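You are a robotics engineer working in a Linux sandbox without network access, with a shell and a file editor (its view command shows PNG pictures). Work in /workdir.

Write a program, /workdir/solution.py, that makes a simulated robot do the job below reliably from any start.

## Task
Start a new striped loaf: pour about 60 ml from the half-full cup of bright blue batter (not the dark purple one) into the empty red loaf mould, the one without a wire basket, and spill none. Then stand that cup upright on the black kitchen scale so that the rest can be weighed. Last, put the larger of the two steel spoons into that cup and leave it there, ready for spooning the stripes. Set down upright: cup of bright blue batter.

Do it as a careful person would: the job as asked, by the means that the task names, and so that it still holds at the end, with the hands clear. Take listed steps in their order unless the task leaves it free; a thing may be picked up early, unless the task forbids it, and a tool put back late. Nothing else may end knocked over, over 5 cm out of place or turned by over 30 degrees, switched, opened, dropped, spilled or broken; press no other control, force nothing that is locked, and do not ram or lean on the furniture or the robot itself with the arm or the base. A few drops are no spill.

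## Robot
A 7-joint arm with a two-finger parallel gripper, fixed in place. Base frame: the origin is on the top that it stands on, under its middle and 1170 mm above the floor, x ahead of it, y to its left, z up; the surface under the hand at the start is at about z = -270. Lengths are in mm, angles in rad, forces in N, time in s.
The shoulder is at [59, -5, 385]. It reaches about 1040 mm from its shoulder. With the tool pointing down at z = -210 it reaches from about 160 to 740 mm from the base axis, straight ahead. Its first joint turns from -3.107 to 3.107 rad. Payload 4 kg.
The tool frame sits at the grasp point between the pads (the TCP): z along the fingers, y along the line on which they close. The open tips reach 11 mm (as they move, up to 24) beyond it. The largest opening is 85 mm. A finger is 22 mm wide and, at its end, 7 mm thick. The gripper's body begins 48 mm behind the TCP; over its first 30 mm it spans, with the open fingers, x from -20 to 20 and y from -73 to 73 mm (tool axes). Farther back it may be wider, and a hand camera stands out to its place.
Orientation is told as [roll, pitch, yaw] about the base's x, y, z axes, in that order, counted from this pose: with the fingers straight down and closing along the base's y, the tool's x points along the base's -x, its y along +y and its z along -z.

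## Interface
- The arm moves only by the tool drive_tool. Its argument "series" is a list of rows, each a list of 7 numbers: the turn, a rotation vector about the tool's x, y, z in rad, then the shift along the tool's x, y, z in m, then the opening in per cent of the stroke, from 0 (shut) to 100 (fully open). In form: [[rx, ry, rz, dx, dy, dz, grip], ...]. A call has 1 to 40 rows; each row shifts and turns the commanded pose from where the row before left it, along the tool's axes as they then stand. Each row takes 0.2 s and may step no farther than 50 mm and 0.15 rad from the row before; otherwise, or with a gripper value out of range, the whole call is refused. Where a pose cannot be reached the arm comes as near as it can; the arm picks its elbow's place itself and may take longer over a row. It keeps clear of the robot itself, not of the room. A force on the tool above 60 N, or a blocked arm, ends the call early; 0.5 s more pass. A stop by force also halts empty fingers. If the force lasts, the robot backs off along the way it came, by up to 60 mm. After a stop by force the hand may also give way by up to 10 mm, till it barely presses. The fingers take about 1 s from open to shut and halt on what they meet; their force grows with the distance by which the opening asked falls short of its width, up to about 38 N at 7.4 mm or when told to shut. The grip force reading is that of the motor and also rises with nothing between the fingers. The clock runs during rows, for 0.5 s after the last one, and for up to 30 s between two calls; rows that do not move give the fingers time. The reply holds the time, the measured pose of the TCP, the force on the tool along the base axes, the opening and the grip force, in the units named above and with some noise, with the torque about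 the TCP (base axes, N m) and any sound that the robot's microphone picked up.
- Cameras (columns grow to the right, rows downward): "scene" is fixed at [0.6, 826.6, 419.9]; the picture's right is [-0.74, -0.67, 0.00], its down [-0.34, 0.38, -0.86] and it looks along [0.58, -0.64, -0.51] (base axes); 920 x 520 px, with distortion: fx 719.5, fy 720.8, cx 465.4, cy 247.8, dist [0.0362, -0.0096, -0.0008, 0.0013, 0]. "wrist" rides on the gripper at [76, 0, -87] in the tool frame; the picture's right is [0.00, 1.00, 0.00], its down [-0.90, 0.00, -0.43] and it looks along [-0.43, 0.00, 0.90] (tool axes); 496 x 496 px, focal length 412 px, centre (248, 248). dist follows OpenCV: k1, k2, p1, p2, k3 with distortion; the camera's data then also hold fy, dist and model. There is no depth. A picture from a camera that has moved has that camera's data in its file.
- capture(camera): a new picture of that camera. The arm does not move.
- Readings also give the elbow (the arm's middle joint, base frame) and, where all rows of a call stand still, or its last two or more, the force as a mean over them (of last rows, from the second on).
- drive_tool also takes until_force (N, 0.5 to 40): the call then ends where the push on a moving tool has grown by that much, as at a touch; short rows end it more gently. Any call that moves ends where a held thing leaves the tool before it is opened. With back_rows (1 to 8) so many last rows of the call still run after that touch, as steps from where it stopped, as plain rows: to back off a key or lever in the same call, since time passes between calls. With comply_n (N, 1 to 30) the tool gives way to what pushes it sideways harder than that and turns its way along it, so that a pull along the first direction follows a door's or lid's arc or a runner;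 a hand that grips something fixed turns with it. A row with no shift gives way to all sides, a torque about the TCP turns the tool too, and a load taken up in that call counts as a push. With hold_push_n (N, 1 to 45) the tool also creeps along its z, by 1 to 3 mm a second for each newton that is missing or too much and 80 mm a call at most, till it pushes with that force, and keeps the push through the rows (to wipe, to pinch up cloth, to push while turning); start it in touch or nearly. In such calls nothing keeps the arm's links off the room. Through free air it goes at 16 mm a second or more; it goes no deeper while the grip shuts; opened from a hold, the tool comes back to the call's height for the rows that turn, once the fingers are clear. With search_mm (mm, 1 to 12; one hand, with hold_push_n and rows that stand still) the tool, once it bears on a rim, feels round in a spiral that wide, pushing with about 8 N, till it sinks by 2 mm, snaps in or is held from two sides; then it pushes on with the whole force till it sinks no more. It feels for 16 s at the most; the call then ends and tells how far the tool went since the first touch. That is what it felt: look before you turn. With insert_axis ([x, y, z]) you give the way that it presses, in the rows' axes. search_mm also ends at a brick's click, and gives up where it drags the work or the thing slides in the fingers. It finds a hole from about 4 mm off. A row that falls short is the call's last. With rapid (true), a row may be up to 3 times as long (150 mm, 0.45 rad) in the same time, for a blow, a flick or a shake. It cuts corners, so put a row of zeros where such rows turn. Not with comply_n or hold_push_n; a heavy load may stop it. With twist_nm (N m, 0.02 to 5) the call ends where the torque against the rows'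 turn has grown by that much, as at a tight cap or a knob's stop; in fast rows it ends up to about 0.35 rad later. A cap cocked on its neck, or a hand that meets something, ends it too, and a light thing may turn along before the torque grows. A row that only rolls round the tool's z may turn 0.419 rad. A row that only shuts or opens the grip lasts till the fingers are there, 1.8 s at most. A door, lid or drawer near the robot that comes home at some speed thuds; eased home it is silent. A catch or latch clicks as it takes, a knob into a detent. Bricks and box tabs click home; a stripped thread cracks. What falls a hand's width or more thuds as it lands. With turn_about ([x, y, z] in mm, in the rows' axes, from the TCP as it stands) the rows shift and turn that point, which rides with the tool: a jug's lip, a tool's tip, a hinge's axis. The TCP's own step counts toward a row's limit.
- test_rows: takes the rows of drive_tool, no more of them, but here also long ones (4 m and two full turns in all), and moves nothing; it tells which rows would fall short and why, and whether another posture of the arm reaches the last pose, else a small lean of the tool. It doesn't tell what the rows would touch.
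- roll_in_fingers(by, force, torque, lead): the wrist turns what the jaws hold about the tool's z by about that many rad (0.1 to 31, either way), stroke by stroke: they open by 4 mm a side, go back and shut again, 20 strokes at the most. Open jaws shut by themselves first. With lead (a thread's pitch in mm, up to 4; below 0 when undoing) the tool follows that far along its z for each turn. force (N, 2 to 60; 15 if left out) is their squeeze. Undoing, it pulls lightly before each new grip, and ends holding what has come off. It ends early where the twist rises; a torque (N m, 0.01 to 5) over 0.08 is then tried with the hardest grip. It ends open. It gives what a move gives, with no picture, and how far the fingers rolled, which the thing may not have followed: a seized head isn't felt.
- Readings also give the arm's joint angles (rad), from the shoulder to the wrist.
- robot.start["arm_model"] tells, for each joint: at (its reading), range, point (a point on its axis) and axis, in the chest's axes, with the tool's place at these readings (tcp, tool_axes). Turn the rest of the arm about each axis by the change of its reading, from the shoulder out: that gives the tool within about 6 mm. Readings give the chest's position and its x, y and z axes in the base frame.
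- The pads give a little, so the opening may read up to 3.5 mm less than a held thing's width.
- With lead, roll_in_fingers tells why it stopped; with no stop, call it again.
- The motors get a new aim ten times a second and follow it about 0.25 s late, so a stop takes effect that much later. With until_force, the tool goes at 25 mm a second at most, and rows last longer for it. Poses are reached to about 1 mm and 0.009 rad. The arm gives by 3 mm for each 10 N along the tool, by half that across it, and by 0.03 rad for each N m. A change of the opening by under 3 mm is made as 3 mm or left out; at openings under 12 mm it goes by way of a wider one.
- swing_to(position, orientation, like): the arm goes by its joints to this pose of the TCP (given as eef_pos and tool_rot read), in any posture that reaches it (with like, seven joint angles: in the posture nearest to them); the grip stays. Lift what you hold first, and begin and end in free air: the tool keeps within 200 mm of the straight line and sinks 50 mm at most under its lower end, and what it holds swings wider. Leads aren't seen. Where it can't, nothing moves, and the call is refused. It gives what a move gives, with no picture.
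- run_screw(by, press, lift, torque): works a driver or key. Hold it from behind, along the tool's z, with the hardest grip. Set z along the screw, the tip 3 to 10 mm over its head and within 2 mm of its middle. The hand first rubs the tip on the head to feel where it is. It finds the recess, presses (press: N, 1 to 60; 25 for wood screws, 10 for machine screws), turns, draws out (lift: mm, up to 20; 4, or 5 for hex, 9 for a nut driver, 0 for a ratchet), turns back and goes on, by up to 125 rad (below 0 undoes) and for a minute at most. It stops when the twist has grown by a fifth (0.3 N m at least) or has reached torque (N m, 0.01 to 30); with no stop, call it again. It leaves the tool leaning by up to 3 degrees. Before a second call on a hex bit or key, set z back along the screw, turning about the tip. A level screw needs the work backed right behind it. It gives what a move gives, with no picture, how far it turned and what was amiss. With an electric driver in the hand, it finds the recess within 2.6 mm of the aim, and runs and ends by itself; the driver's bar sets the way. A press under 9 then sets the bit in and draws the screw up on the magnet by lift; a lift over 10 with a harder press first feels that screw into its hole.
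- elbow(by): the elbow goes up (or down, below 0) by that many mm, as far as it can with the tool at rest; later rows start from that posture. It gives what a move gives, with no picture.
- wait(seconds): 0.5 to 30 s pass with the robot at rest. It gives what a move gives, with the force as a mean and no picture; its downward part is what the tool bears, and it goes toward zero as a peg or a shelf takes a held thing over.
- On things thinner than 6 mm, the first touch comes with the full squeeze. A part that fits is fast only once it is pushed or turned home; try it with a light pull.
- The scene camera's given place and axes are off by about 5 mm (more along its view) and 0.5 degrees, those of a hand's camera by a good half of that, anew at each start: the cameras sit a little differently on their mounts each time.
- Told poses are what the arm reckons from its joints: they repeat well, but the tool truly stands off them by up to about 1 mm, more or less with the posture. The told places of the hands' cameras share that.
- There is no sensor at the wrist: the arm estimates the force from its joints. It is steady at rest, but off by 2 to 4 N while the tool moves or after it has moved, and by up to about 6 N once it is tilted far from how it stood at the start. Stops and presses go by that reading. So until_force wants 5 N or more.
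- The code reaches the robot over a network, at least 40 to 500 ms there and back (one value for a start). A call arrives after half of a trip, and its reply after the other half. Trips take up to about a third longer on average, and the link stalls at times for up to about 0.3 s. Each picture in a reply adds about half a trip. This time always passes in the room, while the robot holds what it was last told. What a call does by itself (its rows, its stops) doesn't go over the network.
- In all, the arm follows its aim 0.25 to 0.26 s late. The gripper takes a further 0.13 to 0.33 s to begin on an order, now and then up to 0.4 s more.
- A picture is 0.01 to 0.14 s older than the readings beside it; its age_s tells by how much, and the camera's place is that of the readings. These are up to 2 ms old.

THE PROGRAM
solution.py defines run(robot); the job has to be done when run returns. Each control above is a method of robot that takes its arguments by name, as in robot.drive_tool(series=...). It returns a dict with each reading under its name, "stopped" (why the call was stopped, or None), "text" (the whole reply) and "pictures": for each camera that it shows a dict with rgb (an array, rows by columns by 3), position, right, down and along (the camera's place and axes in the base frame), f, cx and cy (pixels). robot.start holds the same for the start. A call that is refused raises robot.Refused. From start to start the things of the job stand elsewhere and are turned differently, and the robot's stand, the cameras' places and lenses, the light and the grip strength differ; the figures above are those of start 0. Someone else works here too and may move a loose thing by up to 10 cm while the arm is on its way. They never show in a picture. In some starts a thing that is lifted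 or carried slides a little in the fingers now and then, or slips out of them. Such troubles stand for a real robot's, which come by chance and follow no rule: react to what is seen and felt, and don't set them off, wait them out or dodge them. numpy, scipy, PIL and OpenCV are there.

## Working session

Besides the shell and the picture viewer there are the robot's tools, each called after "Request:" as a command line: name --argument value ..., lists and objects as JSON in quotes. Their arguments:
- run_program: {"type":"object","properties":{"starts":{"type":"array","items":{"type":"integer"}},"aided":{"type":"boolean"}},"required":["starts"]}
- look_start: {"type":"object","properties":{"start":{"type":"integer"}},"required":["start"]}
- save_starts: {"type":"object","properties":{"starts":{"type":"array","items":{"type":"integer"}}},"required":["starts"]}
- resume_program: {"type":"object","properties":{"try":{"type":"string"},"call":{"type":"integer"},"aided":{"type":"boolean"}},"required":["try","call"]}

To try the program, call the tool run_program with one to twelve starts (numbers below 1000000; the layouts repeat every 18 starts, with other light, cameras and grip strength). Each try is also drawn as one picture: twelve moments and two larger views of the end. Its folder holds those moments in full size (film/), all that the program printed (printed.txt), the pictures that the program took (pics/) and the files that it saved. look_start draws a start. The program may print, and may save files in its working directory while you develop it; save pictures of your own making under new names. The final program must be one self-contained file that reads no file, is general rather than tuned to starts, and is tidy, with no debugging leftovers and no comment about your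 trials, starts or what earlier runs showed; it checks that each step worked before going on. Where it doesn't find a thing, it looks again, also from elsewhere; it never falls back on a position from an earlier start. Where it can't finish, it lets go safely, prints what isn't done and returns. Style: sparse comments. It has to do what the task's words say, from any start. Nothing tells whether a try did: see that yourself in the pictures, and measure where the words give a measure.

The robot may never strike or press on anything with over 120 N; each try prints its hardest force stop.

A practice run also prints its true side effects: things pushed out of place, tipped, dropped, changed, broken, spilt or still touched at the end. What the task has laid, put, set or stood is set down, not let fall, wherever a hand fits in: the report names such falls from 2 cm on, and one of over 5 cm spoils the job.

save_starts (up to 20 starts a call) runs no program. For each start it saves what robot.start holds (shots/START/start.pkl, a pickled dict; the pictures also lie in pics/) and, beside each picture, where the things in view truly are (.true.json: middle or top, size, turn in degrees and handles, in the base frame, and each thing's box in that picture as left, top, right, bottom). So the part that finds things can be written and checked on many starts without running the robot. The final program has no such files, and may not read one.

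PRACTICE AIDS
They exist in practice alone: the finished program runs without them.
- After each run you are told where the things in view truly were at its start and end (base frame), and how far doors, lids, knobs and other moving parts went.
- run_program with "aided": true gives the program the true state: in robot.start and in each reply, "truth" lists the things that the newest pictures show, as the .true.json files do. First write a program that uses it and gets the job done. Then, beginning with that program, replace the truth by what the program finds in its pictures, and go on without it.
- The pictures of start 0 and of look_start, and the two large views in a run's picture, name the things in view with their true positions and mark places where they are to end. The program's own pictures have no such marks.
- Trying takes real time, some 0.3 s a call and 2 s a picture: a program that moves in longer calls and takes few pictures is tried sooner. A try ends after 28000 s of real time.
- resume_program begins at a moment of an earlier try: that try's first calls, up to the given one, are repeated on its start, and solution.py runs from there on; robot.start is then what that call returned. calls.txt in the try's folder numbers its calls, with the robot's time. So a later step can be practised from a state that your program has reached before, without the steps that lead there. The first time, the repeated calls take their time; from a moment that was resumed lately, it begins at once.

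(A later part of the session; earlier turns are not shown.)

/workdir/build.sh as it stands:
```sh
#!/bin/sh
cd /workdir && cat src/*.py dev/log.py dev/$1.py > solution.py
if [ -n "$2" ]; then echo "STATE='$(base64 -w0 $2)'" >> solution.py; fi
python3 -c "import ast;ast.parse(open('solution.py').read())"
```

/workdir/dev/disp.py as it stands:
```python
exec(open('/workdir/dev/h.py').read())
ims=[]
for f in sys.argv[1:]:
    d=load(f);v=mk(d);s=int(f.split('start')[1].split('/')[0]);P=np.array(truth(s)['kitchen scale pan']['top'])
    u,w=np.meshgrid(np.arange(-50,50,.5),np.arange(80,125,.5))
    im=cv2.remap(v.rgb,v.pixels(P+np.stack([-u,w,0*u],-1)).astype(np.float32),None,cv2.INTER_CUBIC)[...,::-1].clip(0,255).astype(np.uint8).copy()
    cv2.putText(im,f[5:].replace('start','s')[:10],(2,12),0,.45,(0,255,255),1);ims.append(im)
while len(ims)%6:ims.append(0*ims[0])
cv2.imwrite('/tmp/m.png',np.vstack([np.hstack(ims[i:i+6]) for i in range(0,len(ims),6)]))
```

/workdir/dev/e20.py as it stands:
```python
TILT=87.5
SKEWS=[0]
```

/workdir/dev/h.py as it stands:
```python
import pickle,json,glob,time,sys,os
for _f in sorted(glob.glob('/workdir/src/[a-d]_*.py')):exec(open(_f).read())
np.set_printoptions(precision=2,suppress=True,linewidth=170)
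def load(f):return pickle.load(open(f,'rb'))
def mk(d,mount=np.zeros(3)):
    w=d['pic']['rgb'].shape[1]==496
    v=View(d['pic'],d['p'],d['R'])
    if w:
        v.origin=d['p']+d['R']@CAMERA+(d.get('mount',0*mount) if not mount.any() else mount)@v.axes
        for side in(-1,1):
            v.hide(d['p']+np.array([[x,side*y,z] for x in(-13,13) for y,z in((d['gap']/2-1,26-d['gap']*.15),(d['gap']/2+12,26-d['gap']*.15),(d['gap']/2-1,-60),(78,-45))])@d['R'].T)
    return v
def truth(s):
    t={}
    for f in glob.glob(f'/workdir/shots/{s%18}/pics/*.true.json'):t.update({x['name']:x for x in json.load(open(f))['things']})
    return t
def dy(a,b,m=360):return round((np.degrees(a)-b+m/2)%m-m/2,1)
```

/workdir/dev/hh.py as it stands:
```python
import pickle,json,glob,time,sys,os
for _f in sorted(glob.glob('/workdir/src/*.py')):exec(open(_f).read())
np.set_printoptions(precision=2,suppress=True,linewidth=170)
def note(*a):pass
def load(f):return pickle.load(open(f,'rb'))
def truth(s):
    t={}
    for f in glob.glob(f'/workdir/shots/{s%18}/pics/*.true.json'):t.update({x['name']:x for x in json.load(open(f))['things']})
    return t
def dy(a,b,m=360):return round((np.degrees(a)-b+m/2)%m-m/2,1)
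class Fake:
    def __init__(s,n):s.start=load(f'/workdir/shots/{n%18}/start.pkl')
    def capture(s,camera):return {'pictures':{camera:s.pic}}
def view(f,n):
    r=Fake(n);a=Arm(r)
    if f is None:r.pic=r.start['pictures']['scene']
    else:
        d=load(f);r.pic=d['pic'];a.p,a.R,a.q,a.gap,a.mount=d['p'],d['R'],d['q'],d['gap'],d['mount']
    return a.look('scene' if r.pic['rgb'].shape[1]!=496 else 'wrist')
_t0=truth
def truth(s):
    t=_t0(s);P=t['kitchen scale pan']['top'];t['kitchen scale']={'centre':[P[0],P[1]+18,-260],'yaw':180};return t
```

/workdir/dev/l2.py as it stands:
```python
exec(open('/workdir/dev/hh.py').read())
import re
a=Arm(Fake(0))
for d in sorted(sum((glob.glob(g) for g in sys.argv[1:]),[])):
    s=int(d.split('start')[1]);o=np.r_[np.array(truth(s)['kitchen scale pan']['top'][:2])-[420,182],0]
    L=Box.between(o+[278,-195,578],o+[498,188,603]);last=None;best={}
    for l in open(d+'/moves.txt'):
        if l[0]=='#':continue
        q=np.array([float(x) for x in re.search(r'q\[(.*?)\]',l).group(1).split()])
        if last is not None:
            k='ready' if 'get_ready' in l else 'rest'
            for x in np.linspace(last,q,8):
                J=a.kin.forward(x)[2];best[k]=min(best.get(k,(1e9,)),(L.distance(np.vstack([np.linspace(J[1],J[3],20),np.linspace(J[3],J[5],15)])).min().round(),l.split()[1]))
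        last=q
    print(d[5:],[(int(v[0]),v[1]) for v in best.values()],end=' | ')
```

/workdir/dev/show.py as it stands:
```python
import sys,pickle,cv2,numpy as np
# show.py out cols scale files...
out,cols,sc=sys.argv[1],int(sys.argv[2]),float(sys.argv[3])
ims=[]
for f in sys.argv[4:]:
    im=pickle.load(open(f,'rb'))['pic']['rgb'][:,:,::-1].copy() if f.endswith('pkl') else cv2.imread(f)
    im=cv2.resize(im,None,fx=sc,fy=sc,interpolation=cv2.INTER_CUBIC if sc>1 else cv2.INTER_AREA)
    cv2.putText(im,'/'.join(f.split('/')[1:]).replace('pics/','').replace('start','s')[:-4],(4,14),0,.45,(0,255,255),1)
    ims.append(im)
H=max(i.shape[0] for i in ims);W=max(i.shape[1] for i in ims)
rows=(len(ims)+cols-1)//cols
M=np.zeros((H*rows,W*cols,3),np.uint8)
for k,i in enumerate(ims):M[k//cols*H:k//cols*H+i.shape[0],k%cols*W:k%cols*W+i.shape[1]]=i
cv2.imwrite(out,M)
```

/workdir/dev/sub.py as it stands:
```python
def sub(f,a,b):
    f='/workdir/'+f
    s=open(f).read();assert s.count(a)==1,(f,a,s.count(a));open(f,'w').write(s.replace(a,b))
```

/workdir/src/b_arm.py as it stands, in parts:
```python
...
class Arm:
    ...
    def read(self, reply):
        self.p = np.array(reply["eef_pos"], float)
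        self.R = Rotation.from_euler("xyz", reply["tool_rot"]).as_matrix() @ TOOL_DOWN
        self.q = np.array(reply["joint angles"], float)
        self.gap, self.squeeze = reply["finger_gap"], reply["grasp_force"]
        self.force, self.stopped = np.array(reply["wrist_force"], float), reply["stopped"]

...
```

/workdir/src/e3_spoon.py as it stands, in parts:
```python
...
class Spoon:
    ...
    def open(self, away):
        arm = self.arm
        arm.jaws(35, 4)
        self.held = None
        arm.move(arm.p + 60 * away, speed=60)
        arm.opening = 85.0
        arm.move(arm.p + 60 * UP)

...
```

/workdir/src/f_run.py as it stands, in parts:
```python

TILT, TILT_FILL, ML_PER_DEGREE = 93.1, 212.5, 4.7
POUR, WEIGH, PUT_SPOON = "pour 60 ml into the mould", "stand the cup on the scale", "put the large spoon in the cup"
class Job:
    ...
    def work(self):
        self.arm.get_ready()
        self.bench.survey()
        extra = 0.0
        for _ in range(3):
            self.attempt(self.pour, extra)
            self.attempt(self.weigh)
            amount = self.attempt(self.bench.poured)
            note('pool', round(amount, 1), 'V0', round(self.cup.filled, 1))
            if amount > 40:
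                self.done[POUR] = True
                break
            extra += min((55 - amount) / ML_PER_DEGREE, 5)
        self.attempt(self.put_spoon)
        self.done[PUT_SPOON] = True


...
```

View /tmp/m.png

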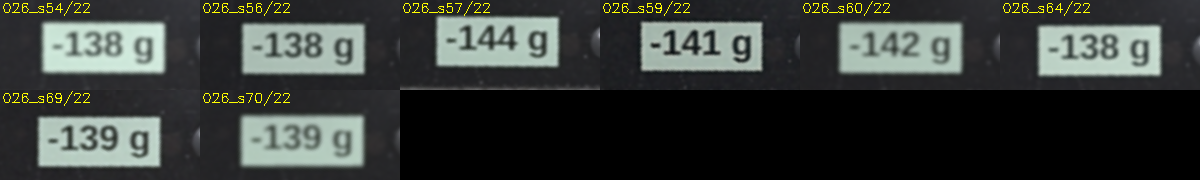

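Request:
run_program --starts '[58,57,60]' --aided true

```text
start 58: the program ran to its end; ended at 396 s after 164 calls; force stops 0; side effects: none; picture: runs/028_start58/film.png
truly, at the start (base frame, mm): cup of blue batter middle [481.0, 382.0, -220.0], turned -28.0 degrees; empty loaf mould middle [723.0, 317.0, -222.0], turned 8.0 degrees; kitchen scale pan top [420.0, 182.0, -251.0], turned 180.0 degrees; spoon middle [589.0, 546.0, -261.0], turned -13.0 degrees; kitchen scale tare button middle [365.0, 286.0, -251.0], slid to -0.0 (shut 0.0, open 2.0); lid middle [390.0, 20.0, -161.0], turned 170.0 degrees; kitchen scale middle [420.0, 200.0, -260.0], turned 180.0 degrees; empty mixing cup middle [175.0, 280.0, -220.0], turned 180.0 degrees; swirl stick middle [275.0, 220.0, -267.0], turned -89.0 degrees
truly, at the end (base frame, mm): cup of blue batter middle [425.0, 187.0, -201.0], turned -63.0 degrees; empty loaf mould middle [723.0, 317.0, -222.0], turned 8.0 degrees; kitchen scale pan top [420.0, 182.0, -251.0], turned 180.0 degrees; spoon middle [454.0, 167.0, -162.0], turned 146.0 degrees; lid middle [390.0, 20.0, -161.0], turned 170.0 degrees; kitchen scale middle [420.0, 200.0, -260.0], turned 180.0 degrees; bottle of patchouli oil middle [390.0, 20.0, -213.0], turned 170.0 degrees; kitchen scale tare button middle [365.0, 286.0, -251.0], slid to -0.0 (shut 0.0, open 2.0); teaspoon middle [485.0, 79.0, -263.0], turned -100.0 degrees; swirl stick middle [275.0, 220.0, -267.0], turned -89.0 degrees; alcohol spray trigger middle [454.0, -150.0, -90.0], turned to -0.0 degrees (shut 0.0, open 20.0); empty mixing cup middle [175.0, 280.0, -220.0], turned 180.0 degrees; alcohol spray middle [428.0, -135.0, -158.0], turned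 150.0 degrees; wire basket middle [752.0, 135.0, -213.0], turned -169.0 degrees; rainbow soap loaf middle [750.0, 134.0, -218.0]; kitchen roll middle [280.0, -150.0, -155.0], turned 180.0 degrees
truly, parts that move: kitchen scale tare button slides from 0 (shut) to 2 (open) mm: -0 at the start, -0 to -0 on the way, -0 at the end; microwave door turns from 0 (shut) to 100 (open) degrees: 0 at the start, 0 to 0 on the way, 0 at the end; microwave power dial turns from 0 (shut) to 180 (open) degrees: 180 at the start, 180 to 180 on the way, 180 at the end; microwave timer dial turns from 0 (shut) to 300 (open) degrees: 0 at the start, 0 to 0 on the way, 0 at the end; alcohol spray trigger turns from 0 (shut) to 20 (open) degrees: -0 at the start, -0 to -0 on the way, -0 at the end
Done.

start 57: the program ran to its end; ended at 285 s after 126 calls; force stops 0; side effects: none; picture: runs/028_start57/film.png
truly, at the start (base frame, mm): cup of blue batter middle [500.0, 370.0, -220.0], turned 180.0 degrees; empty loaf mould middle [719.0, 382.0, -222.0], turned -13.0 degrees; kitchen scale pan top [420.0, 182.0, -251.0], turned 180.0 degrees; spoon middle [631.0, 547.0, -261.0], turned 20.0 degrees; rainbow soap loaf middle [750.0, 134.0, -218.0]; wire basket middle [752.0, 135.0, -213.0], turned -169.0 degrees; loaf mould middle [750.0, 135.0, -217.0], turned -169.0 degrees; cup of green batter middle [880.0, 10.0, -220.0], turned 180.0 degrees; cup of purple batter middle [780.0, -115.0, -220.0], turned -165.0 degrees; cup of orange batter middle [675.0, -100.0, -220.0], turned 170.0 degrees; alcohol spray trigger middle [454.0, -150.0, -90.0], turned to -0.0 degrees (shut 0.0, open 20.0); cup of yellow batter middle [570.0, -125.0, -220.0],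 turned -175.0 degrees
truly, at the end (base frame, mm): cup of blue batter middle [421.0, 183.0, -201.0], turned 132.0 degrees; empty loaf mould middle [719.0, 382.0, -222.0], turned -13.0 degrees; kitchen scale pan top [420.0, 182.0, -251.0], turned 180.0 degrees; spoon middle [449.0, 163.0, -163.0], turned 143.0 degrees; lid middle [390.0, 20.0, -161.0], turned 170.0 degrees; kitchen scale middle [420.0, 200.0, -260.0], turned 180.0 degrees; bottle of patchouli oil middle [390.0, 20.0, -213.0], turned 170.0 degrees; kitchen scale tare button middle [365.0, 286.0, -251.0], slid to -0.0 (shut 0.0, open 2.0); teaspoon middle [485.0, 79.0, -263.0], turned -100.0 degrees; swirl stick middle [275.0, 220.0, -267.0], turned -89.0 degrees; alcohol spray trigger middle [454.0, -150.0, -90.0], turned to -0.0 degrees (shut 0.0, open 20.0); empty mixing cup middle [175.0, 280.0, -220.0], turned 180.0 degrees; alcohol spray middle [428.0, -135.0, -158.0], turned 150.0 degrees; wire basket middle [752.0, 135.0, -213.0], turned -169.0 degrees; rainbow soap loaf middle [750.0, 134.0, -218.0]; kitchen roll middle [280.0, -150.0, -155.0], turned 180.0 degrees
truly, parts that move: alcohol spray trigger turns from 0 (shut) to 20 (open) degrees: -0 at the start, -0 to -0 on the way, -0 at the end; kitchen scale tare button slides from 0 (shut) to 2 (open) mm: -0 at the start, -0 to -0 on the way, -0 at the end; microwave door turns from 0 (shut) to 100 (open) degrees: 0 at the start, 0 to 0 on the way, 0 at the end; microwave turntable turns from 0 (shut) to 90 (open) degrees: 0 at the start, 0 to 0 on the way, 0 at the end
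Done.

start 60: the program ran to its end; ended at 291 s after 141 calls; force stops 0; side effects: none; picture: runs/028_start60/film.png
truly, at the start (base frame, mm): cup of blue batter middle [469.0, 373.0, -220.0], turned 88.0 degrees; empty loaf mould middle [750.0, 370.0, -222.0], turned 180.0 degrees; kitchen scale pan top [420.0, 182.0, -251.0], turned 180.0 degrees; spoon middle [586.0, 508.0, -261.0], turned 160.0 degrees; kitchen scale tare button middle [365.0, 286.0, -251.0], slid to -0.0 (shut 0.0, open 2.0); lid middle [390.0, 20.0, -161.0], turned 170.0 degrees; kitchen scale middle [420.0, 200.0, -260.0], turned 180.0 degrees; empty mixing cup middle [175.0, 280.0, -220.0], turned 180.0 degrees; swirl stick middle [275.0, 220.0, -267.0], turned -89.0 degrees; bottle of patchouli oil middle [390.0, 20.0, -213.0], turned 170.0 degrees; microwave door middle [16.0, 142.0, -129.0], turned to 0.0 degrees (shut 0.0, open 100.0)
truly, at the end (base frame, mm): cup of blue batter middle [419.0, 186.0, -201.0], turned 45.0 degrees; empty loaf mould middle [750.0, 370.0, -222.0], turned 180.0 degrees; kitchen scale pan top [420.0, 182.0, -251.0], turned 180.0 degrees; spoon middle [447.0, 165.0, -163.0], turned 144.0 degrees; lid middle [390.0, 20.0, -161.0], turned 170.0 degrees; kitchen scale middle [420.0, 200.0, -260.0], turned 180.0 degrees; bottle of patchouli oil middle [390.0, 20.0, -213.0], turned 170.0 degrees; kitchen scale tare button middle [365.0, 286.0, -251.0], slid to -0.0 (shut 0.0, open 2.0); teaspoon middle [485.0, 79.0, -263.0], turned -100.0 degrees; swirl stick middle [275.0, 220.0, -267.0], turned -89.0 degrees; alcohol spray trigger middle [454.0, -150.0, -90.0], turned to -0.0 degrees (shut 0.0, open 20.0); empty mixing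 cup middle [175.0, 280.0, -220.0], turned 180.0 degrees; alcohol spray middle [428.0, -135.0, -158.0], turned 150.0 degrees; wire basket middle [752.0, 135.0, -213.0], turned -169.0 degrees; rainbow soap loaf middle [750.0, 134.0, -218.0]; loaf mould middle [750.0, 135.0, -217.0], turned -169.0 degrees
truly, parts that move: kitchen scale tare button slides from 0 (shut) to 2 (open) mm: -0 at the start, -0 to -0 on the way, -0 at the end; microwave door turns from 0 (shut) to 100 (open) degrees: 0 at the start, 0 to 0 on the way, 0 at the end; microwave timer dial turns from 0 (shut) to 300 (open) degrees: 0 at the start, 0 to 0 on the way, 0 at the end; alcohol spray trigger turns from 0 (shut) to 20 (open) degrees: -0 at the start, -0 to -0 on the way, -0 at the end
Done.
```

```bash
cd /workdir
grep -hE "^# (pool|drag|plan|find_spoon|sight|handle)" runs/028_start58/moves.txt runs/028_start57/moves.txt runs/028_start60/moves.txt | cut -c1-80;  python3 dev/l2.py 'runs/028*'; python3 dev/disp.py $(for d in runs/028_start*; do ls $d/*on_pan*_w.pkl; done); cp /tmp/m.png /tmp/d.png;  python3 dev/show.py /tmp/m.png 5 0.6 runs/028_start*/*poured_w.pkl; python3 -c "
import cv2,numpy as np
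a=cv2.imread('/tmp/m.png');b=cv2.imread('/tmp/d.png');b=np.pad(b,((0,0),(0,a.shape[1]-b.shape[1]),(0,0)));cv2.imwrite('/tmp/m.png',np.vstack([a,b]))"
```

```text
# pool 44.1 V0 212.6
# find_spoon [588. 548.] -0.23 0.68
# drag 68 [ 0. 58.] 0 [-103.81  -36.38   -0.02]
# find_spoon [458. 536.] -0.54 0.67
# drag 68 [ 0. 70.] 0 [-80.49 -74.97  -0.08]
# find_spoon [424. 492.] -1.08 0.7
# plan 0.0 1 [ 400.  480. -270.] 115 0.0 [ 0. 90.]
# find_spoon [400. 484.] 0.96 0.68
# plan 0.0 1 [ 400.  480. -270.] 1 -42.0 [ 0. 45.]
# sight [-1.47 -1.57  0.  ] 0.86
# sight [ 4.3  -2.04  0.  ] 0.92
# handle_score 0.48
# pool 51.4 V0 213.5
# find_spoon [634. 544.] 0.35 0.68
# drag -75 [ 0. 70.] 8 [-109.7     8.1    -0.11]
# find_spoon [522. 552.] 0.35 0.66
# plan 0.0 1 [ 400.  480. -270.] 35 -42.0 [ 0. 45.]
# sight [-1.36  4.36  0.  ] 0.94
# sight [ 1.98 -1.38  0.  ] 0.93
# handle_score 0.58
# pool 48.6 V0 210.7
# find_spoon [584. 510.] 2.79 0.66
# drag 68 [ 0. 70.] 0 [-108.64  -17.27   -0.03]
# find_spoon [478. 498.] 2.83 0.72
# plan 0.0 1 [ 400.  480. -270.] -108 0.0 [ 0. 90.]
# find_spoon [396. 478.] 1.01 0.69
# plan 0.0 1 [ 400.  480. -270.] -3 -42.0 [ 0. 45.]
# sight [0.05 0.06 0.  ] 0.87
# sight [ 1.07 -0.87  0.  ] 0.78
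# handle_score 0.62
028_start57 [(88, 'work.get_ready'), (131, 'attempt.poured')] | 028_start58 [(32, 'work.get_ready'), (111, 'drag.jaws')] | 028_start60 [(33, 'work.get_ready'), (150, 'survey.locate')] | 
```

View /tmp/m.png

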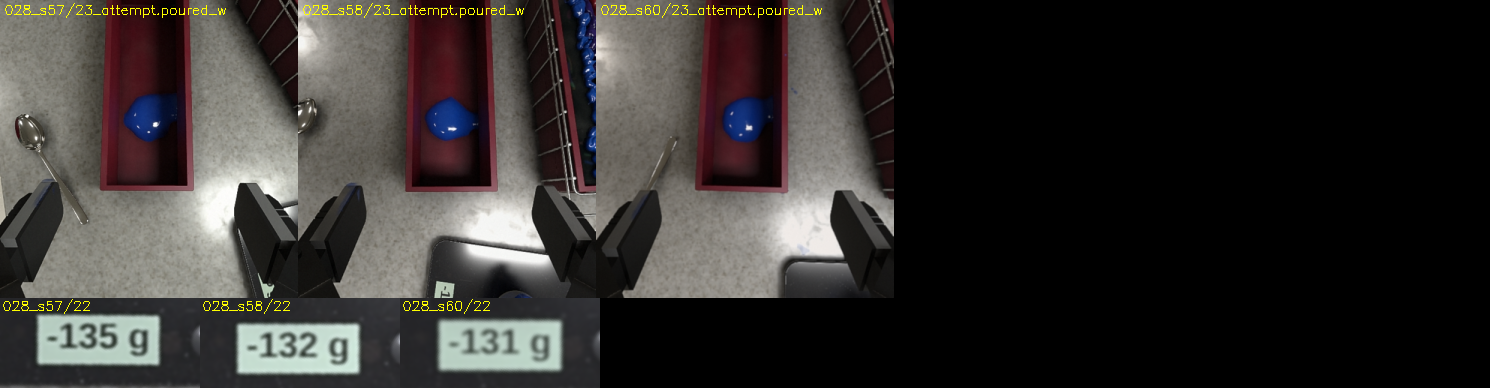

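```bash
cd /workdir && python3 - <<'E'
exec(open('dev/sub.py').read())
f='src/f_run.py'
sub(f,'93.1, 212.5, 4.7','92.7, 212.5, 2.5')
sub(f,'min((55 - amount) / ML_PER_DEGREE, 5)','min((56 - amount) / ML_PER_DEGREE, 10)')
E
printf 'TILT=79\n' > dev/e20.py; ./build.sh e20; cat src/c_see.py
```

```text
CELL = 2.0
GRID = np.stack(np.meshgrid(np.arange(0, 1050, CELL), np.arange(-50, 750, CELL)), -1)


def at_height(xy, z):
    return np.concatenate([xy, np.full_like(xy[..., :1], z)], -1)


def balanced(rgb):
    """The picture without its colour cast."""
    grey = rgb.mean(2)
    plain = (np.ptp(rgb, axis=2) < 0.33 * grey) & (grey > 30) & (grey < 220)
    return np.minimum(rgb / np.median(rgb[plain] / grey[plain, None], 0), 255) if plain.any() else rgb


class View:
    """A picture with its camera; what the hand hides of it is masked."""

    def __init__(self, picture, p, R):
        self.rgb = balanced(cv2.GaussianBlur(picture["rgb"].astype(np.float32), (0, 0), 0.7))
        self.shades = cv2.split(np.log(self.rgb + 15))
        self.axes = np.array([picture["right"], picture["down"], picture["along"]], float)
        self.origin = np.array(picture["position"], float)
        self.focal = np.array([picture["f"], picture.get("fy", picture["f"])])
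        self.centre = np.array([picture["cx"], picture["cy"]]) - 0.5
        self.dist = picture.get("dist")
        self.p, self.R = p, R
        self.clear = np.ones(self.rgb.shape[:2], np.float32)

    def pixels(self, points):
        local = (points - self.origin) @ self.axes.T
        flat = np.clip(local[..., :2] / np.maximum(local[..., 2:], 1), -3, 3)
        if self.dist is not None:
            r2 = np.minimum((flat ** 2).sum(-1, keepdims=True), 1.2)
            flat = flat * (1 + self.dist[0] * r2 + self.dist[1] * r2 ** 2)
        return self.focal * flat + self.centre

    def rays(self, pixels):
        flat = (pixels - self.centre) / self.focal
        return np.concatenate([flat, np.ones_like(flat[..., :1])], -1) @ self.axes

    def silhouette(self, points):
        hull = cv2.convexHull(self.pixels(points).astype(np.int32))
        return cv2.fillConvexPoly(np.zeros_like(self.clear), hull, 1)

    def hide(self, points):
        self.clear *= 1 - self.silhouette(points)

    def sample(self, image, points):
        return pick(image, self.pixels(points))

    def map(self, image, z):
        """The image as it would lie on the level plane z; zero where unseen."""
        return cv2.remap(image * self.clear, self.pixels(at_height(GRID, z)).astype(np.float32), None, cv2.INTER_LINEAR)

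    def redness(self):
        r, g, b = cv2.split(cv2.GaussianBlur(self.rgb, (0, 0), 1))
        return np.clip((np.minimum(r - g, 2 * (r - b)) / (r + 8) - 0.14) * 16, -1, 1)

    def blueness(self):
        r, g, b = cv2.split(self.rgb)
        return np.clip(np.minimum((b - np.maximum(r, g)) / (b + 20) - 0.25, (g - r) / (b + 20) - 0.08) * 15, -1, 1)

    def darkness(self):
        dark = np.clip((0.62 - self.rgb.mean(2) / self.counter_grey()) * 8, -1, 1)
        return np.where(self.glare() | (self.redness() > 0) | (self.blueness() > 0), -1e-3, dark).astype(np.float32)

    def counter_grey(self):
        """Brightness of the bare counter."""
        grey = self.rgb.mean(2)
        plain = (np.ptp(self.rgb, axis=2) < 0.15 * grey) & (self.clear > 0)
        return np.percentile(grey[plain], 60) if plain.any() else 128.0

    def glare(self):
        return self.rgb.min(2) > min(1.3 * self.counter_grey(), 215)


def ring(axis, angles):
    """Unit vectors round an axis."""
    first = unit(np.cross([0.6, 0.8, 0.0], axis))
    return np.cos(angles)[:, None] * first + np.sin(angles)[:, None] * np.cross(axis, first)


def pick(image, pixels):
    return map_coordinates(image, [pixels[..., 1], pixels[..., 0]], order=1)


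def find_mount(views):
    """Offset of the hand camera from its told place, from the outline of the open fingers."""
    view = views[0]
    light = np.log(np.max([v.rgb.mean(2) for v in views], 0) + 20)
    outline = np.vstack([np.linspace([6, 0, 11], [-5, 0, 11], 8), np.linspace([-11, 0, 2], [-11, 0, -16], 8)])
    free, pad = (np.vstack([outline + [0, side * y, 0] for side in (-1, 1)]) @ view.R.T + view.p for y in (42.4, 43.2))

    def contrast(offsets):
        shift = (offsets @ view.axes)[..., None, :]
        return (view.sample(light, free - shift) - view.sample(light, pad - shift)).mean(-1)

    offsets = np.mgrid[-8:8.1:0.5, -9:9.1:0.75, -20:20.1:1].reshape(3, -1).T
    return minimize(lambda x: -contrast(x), offsets[contrast(offsets).argmax()], method="Nelder-Mead").x


def match(maps, parts, reach, yaws):
    """Place, heading and score where the parts of a shape, each on its own map, fit best."""
    x, y = np.meshgrid(*[np.arange(-(reach // CELL), reach // CELL + 1) * CELL] * 2)
    seen = np.argwhere(maps[0] != 0)
    if not len(seen):
        return GRID[0, 0], 0.0, -1.0
    window = tuple(slice(low, high + 1) for low, high in zip(seen.min(0), seen.max(0)))

    def best(yaw):
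        masks = parts(x * np.cos(yaw) + y * np.sin(yaw), y * np.cos(yaw) - x * np.sin(yaw))
        scores = [cv2.filter2D(evidence[window], -1, mask.astype(np.float32), borderType=cv2.BORDER_CONSTANT)
                  for evidence, mask in zip(maps, masks)]
        score = (np.min(scores, 0) + np.mean(scores, 0)) / 4
        return GRID[window].reshape(-1, 2)[score.argmax()], yaw, float(score.max())

    fit = max(map(best, yaws), key=lambda fit: fit[2])
    if len(yaws) > 1:
        fit = max(map(best, fit[1] + (yaws[1] - yaws[0]) * np.linspace(-0.75, 0.75, 7)), key=lambda fit: fit[2])
    return fit


def contrast_mask(inside, around):
    """Weights for the mean over one area less the mean over another."""
    return inside / inside.sum() - around / around.sum()


def outlined(distance, band):
    return contrast_mask(distance < 0, (distance >= 0) & (distance < band))


def find_mould(views):
    """The empty mould is red all over, both at the height of its rim and of its foot."""
    reds = [(view, view.redness()) for view in views]
    maps = [np.minimum(view.map(red, MOULD_TOP), view.map(red, COUNTER + 5)) for view, red in reds]
    evidence = np.clip(sum(maps), -1, 1)
    xy, yaw, score = match([evidence], lambda u, v: [outlined(np.maximum(abs(u) - 154, abs(v) - 52), 12)], 180,
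                           rad(np.arange(-90, 90, 6)))
    return Box([*xy, (COUNTER + MOULD_TOP) / 2], [154, 52, (MOULD_TOP - COUNTER) / 2], yaw), score


def find_scale(views):
    """The scale is a black slab with a pale display near one end; its heading points to that end."""
    maps = []
    for view in views:
        r, g, b = cv2.split(view.rgb)
        display = np.clip(((g - (r + b) / 2) / (g + 20) - 0.05) * 30, 0, 1)
        maps.append([view.map(view.darkness(), PAN_TOP), view.map(display, PAN_TOP)])
    dark, display = np.clip(np.sum(maps, 0), -1, 1)

    def body(u, v):
        return [outlined(np.hypot(np.maximum(abs(u) - 92, 0), np.maximum(abs(v) - 67, 0)) - 18, 12)]

    xy, yaw, score = match([dark], body, 156, rad(np.arange(0, 180, 6)))
    slab = Box([*xy, (COUNTER + PAN_TOP) / 2], [110, 85, (PAN_TOP - COUNTER) / 2], yaw)
    ahead = (GRID - xy) @ heading(yaw)[:2]
    if (display * ahead)[slab.distance(at_height(GRID, PAN_TOP - 1)) <= 0].sum() < 0:
        slab = Box(slab.middle, slab.half, yaw + np.pi)
    return slab, score


def trace(box, before, after):
    """Where a dark or red box stands now, by two pictures of the fixed camera; None unless it has left its place."""
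    z = box.middle[2]
    old, new = (view.map(np.maximum(view.darkness(), view.redness()), z) for view in (before, after))
    shape = before.map(before.silhouette(Box(box.middle, box.half + 12, box.yaw).corners()), z) > 0.5
    body = (shape & (old > 0.5)).astype(np.float32)
    if (body * (new < -0.5)).sum() <= 0.04 * body.sum():
        return None

    def parts(u, v):
        cells = (box.middle[:2] + np.stack([u, v], -1) @ box.axes[:2, :2].T - GRID[0, 0]) / CELL
        return [2 * pick(body, cells) / body.sum()]

    evidence = new * (shape | (old < 0)) * (box.distance(at_height(GRID, z)) < 170)
    xy, yaw, score = match([evidence], parts, 230, box.yaw + rad(np.arange(-18, 19, 6)))
    if score > max((body * evidence).sum() / body.sum(), 0.1) + 0.1 and np.linalg.norm(xy - box.middle[:2]) < 130:
        return Box([*xy, z], box.half, yaw)
    return None


def find_spoon(view):
    """The large spoon stands out from the bare counter by its bowl and all along its long handle."""
    size = int(32 * view.focal[0] / (view.origin[2] - COUNTER)) * 2 + 1
    ground = cv2.medianBlur(view.rgb.astype(np.uint8), min(size, 201)).astype(np.float32)
    bare = (np.ptp(ground, axis=2) < 0.3 * ground.mean(2)) & (ground.mean(2) > 0.33 * view.counter_grey())
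    change = np.log((view.rgb + 10) / (ground + 10))
    tint = cv2.GaussianBlur(change[..., 0] - change[..., 2], (0, 0), 1.2)
    grey = np.log(view.rgb.mean(2) + 10)
    detail = cv2.GaussianBlur(np.abs(grey - cv2.GaussianBlur(grey, (0, 0), 2)), (0, 0), 1)
    marks = np.sqrt((change.mean(2) / 0.45) ** 2 + (tint / 0.1) ** 2 + (detail / 0.1) ** 2)
    marks = (np.clip(3 * marks - 1.7, -1, 1) * bare).astype(np.float32)

    def parts(u, v):
        bowl, beside = (np.hypot((u - 64) / 30, v / 19.5) - 1) * 22, abs(v) - (3.9 - u / 42)
        ring, flank = (bowl > 1) & (bowl < 11), (beside > 1.5) & (beside < 10)
        return ([contrast_mask(bowl < 0, ring & side) for side in (v > 8, v < -8, u > 85)]
                + [contrast_mask(span & (beside < 0), span & flank & side)
                   for span in (abs(u + 10) < 35, abs(u + 70) < 25) for side in (v > 0, v < 0)]
                + [contrast_mask((beside < 0) & (abs(u + 82) < 12), (beside < 2) & (abs(u + 106) < 10))])

    bowl, neck, end = (view.map(marks, COUNTER + height) * (GRID[..., 1] > 150) for height in (13, 10, 4))
    return match([bowl] * 3 + [neck] * 2 + [end] * 3, parts, 120, rad(np.arange(-180, 180, 4)))
```

Request:
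run_program --starts '[65,71]' --aided true

```text
start 65: the program ran to its end; ended at 315 s after 169 calls; force stops 0; side effects: none; picture: runs/029_start65/film.png
truly, at the start (base frame, mm): cup of blue batter middle [332.0, 374.0, -220.0], turned -10.0 degrees; empty loaf mould middle [630.0, 331.0, -222.0], turned 171.0 degrees; kitchen scale pan top [370.0, 182.0, -251.0], turned 180.0 degrees; spoon middle [387.0, 516.0, -261.0], turned -1.0 degrees; kitchen scale tare button middle [315.0, 286.0, -251.0], slid to -0.0 (shut 0.0, open 2.0); kitchen scale middle [370.0, 200.0, -260.0], turned 180.0 degrees; swirl stick middle [225.0, 220.0, -267.0], turned -89.0 degrees; empty mixing cup middle [125.0, 280.0, -220.0], turned 180.0 degrees
truly, at the end (base frame, mm): cup of blue batter middle [370.0, 188.0, -201.0], turned -47.0 degrees; empty loaf mould middle [630.0, 331.0, -222.0], turned 171.0 degrees; kitchen scale pan top [370.0, 182.0, -251.0], turned 180.0 degrees; spoon middle [391.0, 167.0, -167.0], turned 132.0 degrees; lid middle [340.0, 20.0, -161.0], turned 170.0 degrees; kitchen scale middle [370.0, 200.0, -260.0], turned 180.0 degrees; bottle of patchouli oil middle [340.0, 20.0, -213.0], turned 170.0 degrees; kitchen scale tare button middle [315.0, 286.0, -251.0], slid to -0.0 (shut 0.0, open 2.0); teaspoon middle [436.0, 79.0, -263.0], turned -100.0 degrees; swirl stick middle [225.0, 220.0, -267.0], turned -89.0 degrees; alcohol spray trigger middle [404.0, -150.0, -90.0], turned to -0.0 degrees (shut 0.0, open 20.0); empty mixing cup middle [125.0, 280.0, -220.0], turned 180.0 degrees; alcohol spray middle [378.0, -135.0, -158.0], turned 150.0 degrees; wire basket middle [702.0, 135.0, -213.0], turned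 -169.0 degrees; rainbow soap loaf middle [700.0, 134.0, -218.0]; loaf mould middle [700.0, 135.0, -217.0], turned -169.0 degrees
truly, parts that move: kitchen scale tare button slides from 0 (shut) to 2 (open) mm: -0 at the start, -0 to -0 on the way, -0 at the end; microwave door turns from 0 (shut) to 100 (open) degrees: 0 at the start, 0 to 0 on the way, 0 at the end; alcohol spray trigger turns from 0 (shut) to 20 (open) degrees: -0 at the start, -0 to -0 on the way, -0 at the end
Trying again: the spoon is no longer where it lay.
Done.

start 71: the program ran to its end; ended at 389 s after 170 calls; force stops 0; side effects: none; picture: runs/029_start71/film.png
truly, at the start (base frame, mm): cup of blue batter middle [450.0, 370.0, -220.0], turned 180.0 degrees; empty loaf mould middle [684.0, 357.0, -222.0], turned -179.0 degrees; kitchen scale pan top [370.0, 182.0, -251.0], turned 180.0 degrees; spoon middle [589.0, 466.0, -261.0], turned -11.0 degrees; lid middle [340.0, 20.0, -161.0], turned 170.0 degrees; alcohol spray trigger middle [404.0, -150.0, -90.0], turned to -0.0 degrees (shut 0.0, open 20.0); bottle of patchouli oil middle [340.0, 20.0, -213.0], turned 170.0 degrees; kitchen scale middle [370.0, 200.0, -260.0], turned 180.0 degrees; alcohol spray middle [378.0, -135.0, -158.0], turned 150.0 degrees; teaspoon middle [435.0, 79.0, -263.0], turned -99.0 degrees; kitchen scale tare button middle [315.0, 286.0, -251.0], slid to -0.0 (shut 0.0, open 2.0); kitchen roll middle [230.0, -150.0, -155.0], turned 180.0 degrees; swirl stick middle [225.0, 220.0, -267.0], turned -89.0 degrees; microwave plug middle [305.0, -241.0, -100.0], turned 180.0 degrees
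truly, at the end (base frame, mm): cup of blue batter middle [371.0, 189.0, -201.0], turned 139.0 degrees; empty loaf mould middle [684.0, 357.0, -222.0], turned -179.0 degrees; kitchen scale pan top [370.0, 182.0, -251.0], turned -180.0 degrees; spoon middle [385.0, 158.0, -164.0], turned 117.0 degrees; lid middle [340.0, 20.0, -161.0], turned 170.0 degrees; kitchen scale middle [370.0, 200.0, -260.0], turned -180.0 degrees; bottle of patchouli oil middle [340.0, 20.0, -213.0], turned 170.0 degrees; kitchen scale tare button middle [315.0, 286.0, -251.0], slid to -0.0 (shut 0.0, open 2.0); teaspoon middle [436.0, 79.0, -263.0], turned -100.0 degrees; swirl stick middle [225.0, 220.0, -267.0], turned -89.0 degrees; alcohol spray trigger middle [404.0, -150.0, -90.0], turned to -0.0 degrees (shut 0.0, open 20.0); empty mixing cup middle [125.0, 280.0, -220.0], turned 180.0 degrees; alcohol spray middle [378.0, -135.0, -158.0], turned 150.0 degrees; kitchen roll middle [230.0, -150.0, -155.0], turned 180.0 degrees; wire basket middle [702.0, 135.0, -213.0], turned -169.0 degrees; rainbow soap loaf middle [700.0, 134.0, -218.0]
truly, parts that move: alcohol spray trigger turns from 0 (shut) to 20 (open) degrees: -0 at the start, -0 to -0 on the way, -0 at the end; kitchen scale tare button slides from 0 (shut) to 2 (open) mm: -0 at the start, -0 to -0 on the way, -0 at the end; microwave door turns from 0 (shut) to 100 (open) degrees: 0 at the start, 0 to 0 on the way, 0 at the end; top right drawer unit drawer slides from 0 (shut) to 475 (open) mm: 0 at the start, 0 to 0 on the way, 0 at the end
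Done.
```

```bash
cd /workdir; ls; ls runs | tail -8; grep "# pool" runs/029*/moves.txt; ls runs/029* | head -50; wc -l src/*.py
```

```text
build.sh
dev
old
pics
runs
shots
solution.py
src
start0
026_start69
026_start70
027_start59
028_start57
028_start58
028_start60
029_start65
029_start71
runs/029_start65/moves.txt:# pool 4.8 V0 209.8
runs/029_start65/moves.txt:# pool 48.6 V0 209.8
runs/029_start71/moves.txt:# pool 22.4 V0 209.8
runs/029_start71/moves.txt:# pool 42.4 V0 209.8
runs/029_start65:
00___init__.__init___s.pkl
01_work.get_ready_w.pkl
02_work.get_ready_w.pkl
03_survey.locate_w.pkl
04_survey.locate_w.pkl
05_survey.locate_w.pkl
06_survey.locate_w.pkl
07_work.survey_w.pkl
08_take.locate_w.pkl
09_pour.take_w.pkl
10_pour.take_w.pkl
11_pour.take_w.pkl
12_take.check_w.pkl
13_take.check_w.pkl
14_bring_to_mould.changed_s.pkl
15_bring_to_mould.check_w.pkl
16_pour.check_w.pkl
17_pour.check_w.pkl
18_bring_to_scale.changed_s.pkl
19_bring_over.check_w.pkl
20_bring_to_scale.changed_s.pkl
21_stand.check_w.pkl
22_on_pan.locate_w.pkl
23_attempt.poured_w.pkl
24_take.locate_w.pkl
25_pour.take_w.pkl
26_pour.take_w.pkl
27_pour.take_w.pkl
28_take.check_w.pkl
29_take.check_w.pkl
30_bring_to_mould.changed_s.pkl
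31_bring_to_mould.check_w.pkl
32_pour.check_w.pkl
33_pour.check_w.pkl
34_bring_to_scale.changed_s.pkl
35_bring_over.check_w.pkl
36_bring_to_scale.changed_s.pkl
37_stand.check_w.pkl
38_on_pan.locate_w.pkl
39_attempt.poured_w.pkl
40_take.locate_w.pkl
41_take.fetch_w.pkl
42_on_pan.locate_w.pkl
43_take.locate_w.pkl
44_take.fetch_w.pkl
45_put_in_cup.check_w.pkl
46_put_in_cup.check_w.pkl
47_attempt.put_spoon_w.pkl
calls.txt
  138 src/a_kin.py
  175 src/b_arm.py
  206 src/c_see.py
   97 src/d_cup.py
   56 src/d_spoon.py
   65 src/e1_bench.py
  183 src/e2_cup.py
  208 src/e3_spoon.py
   87 src/f_run.py
 1215 total
```

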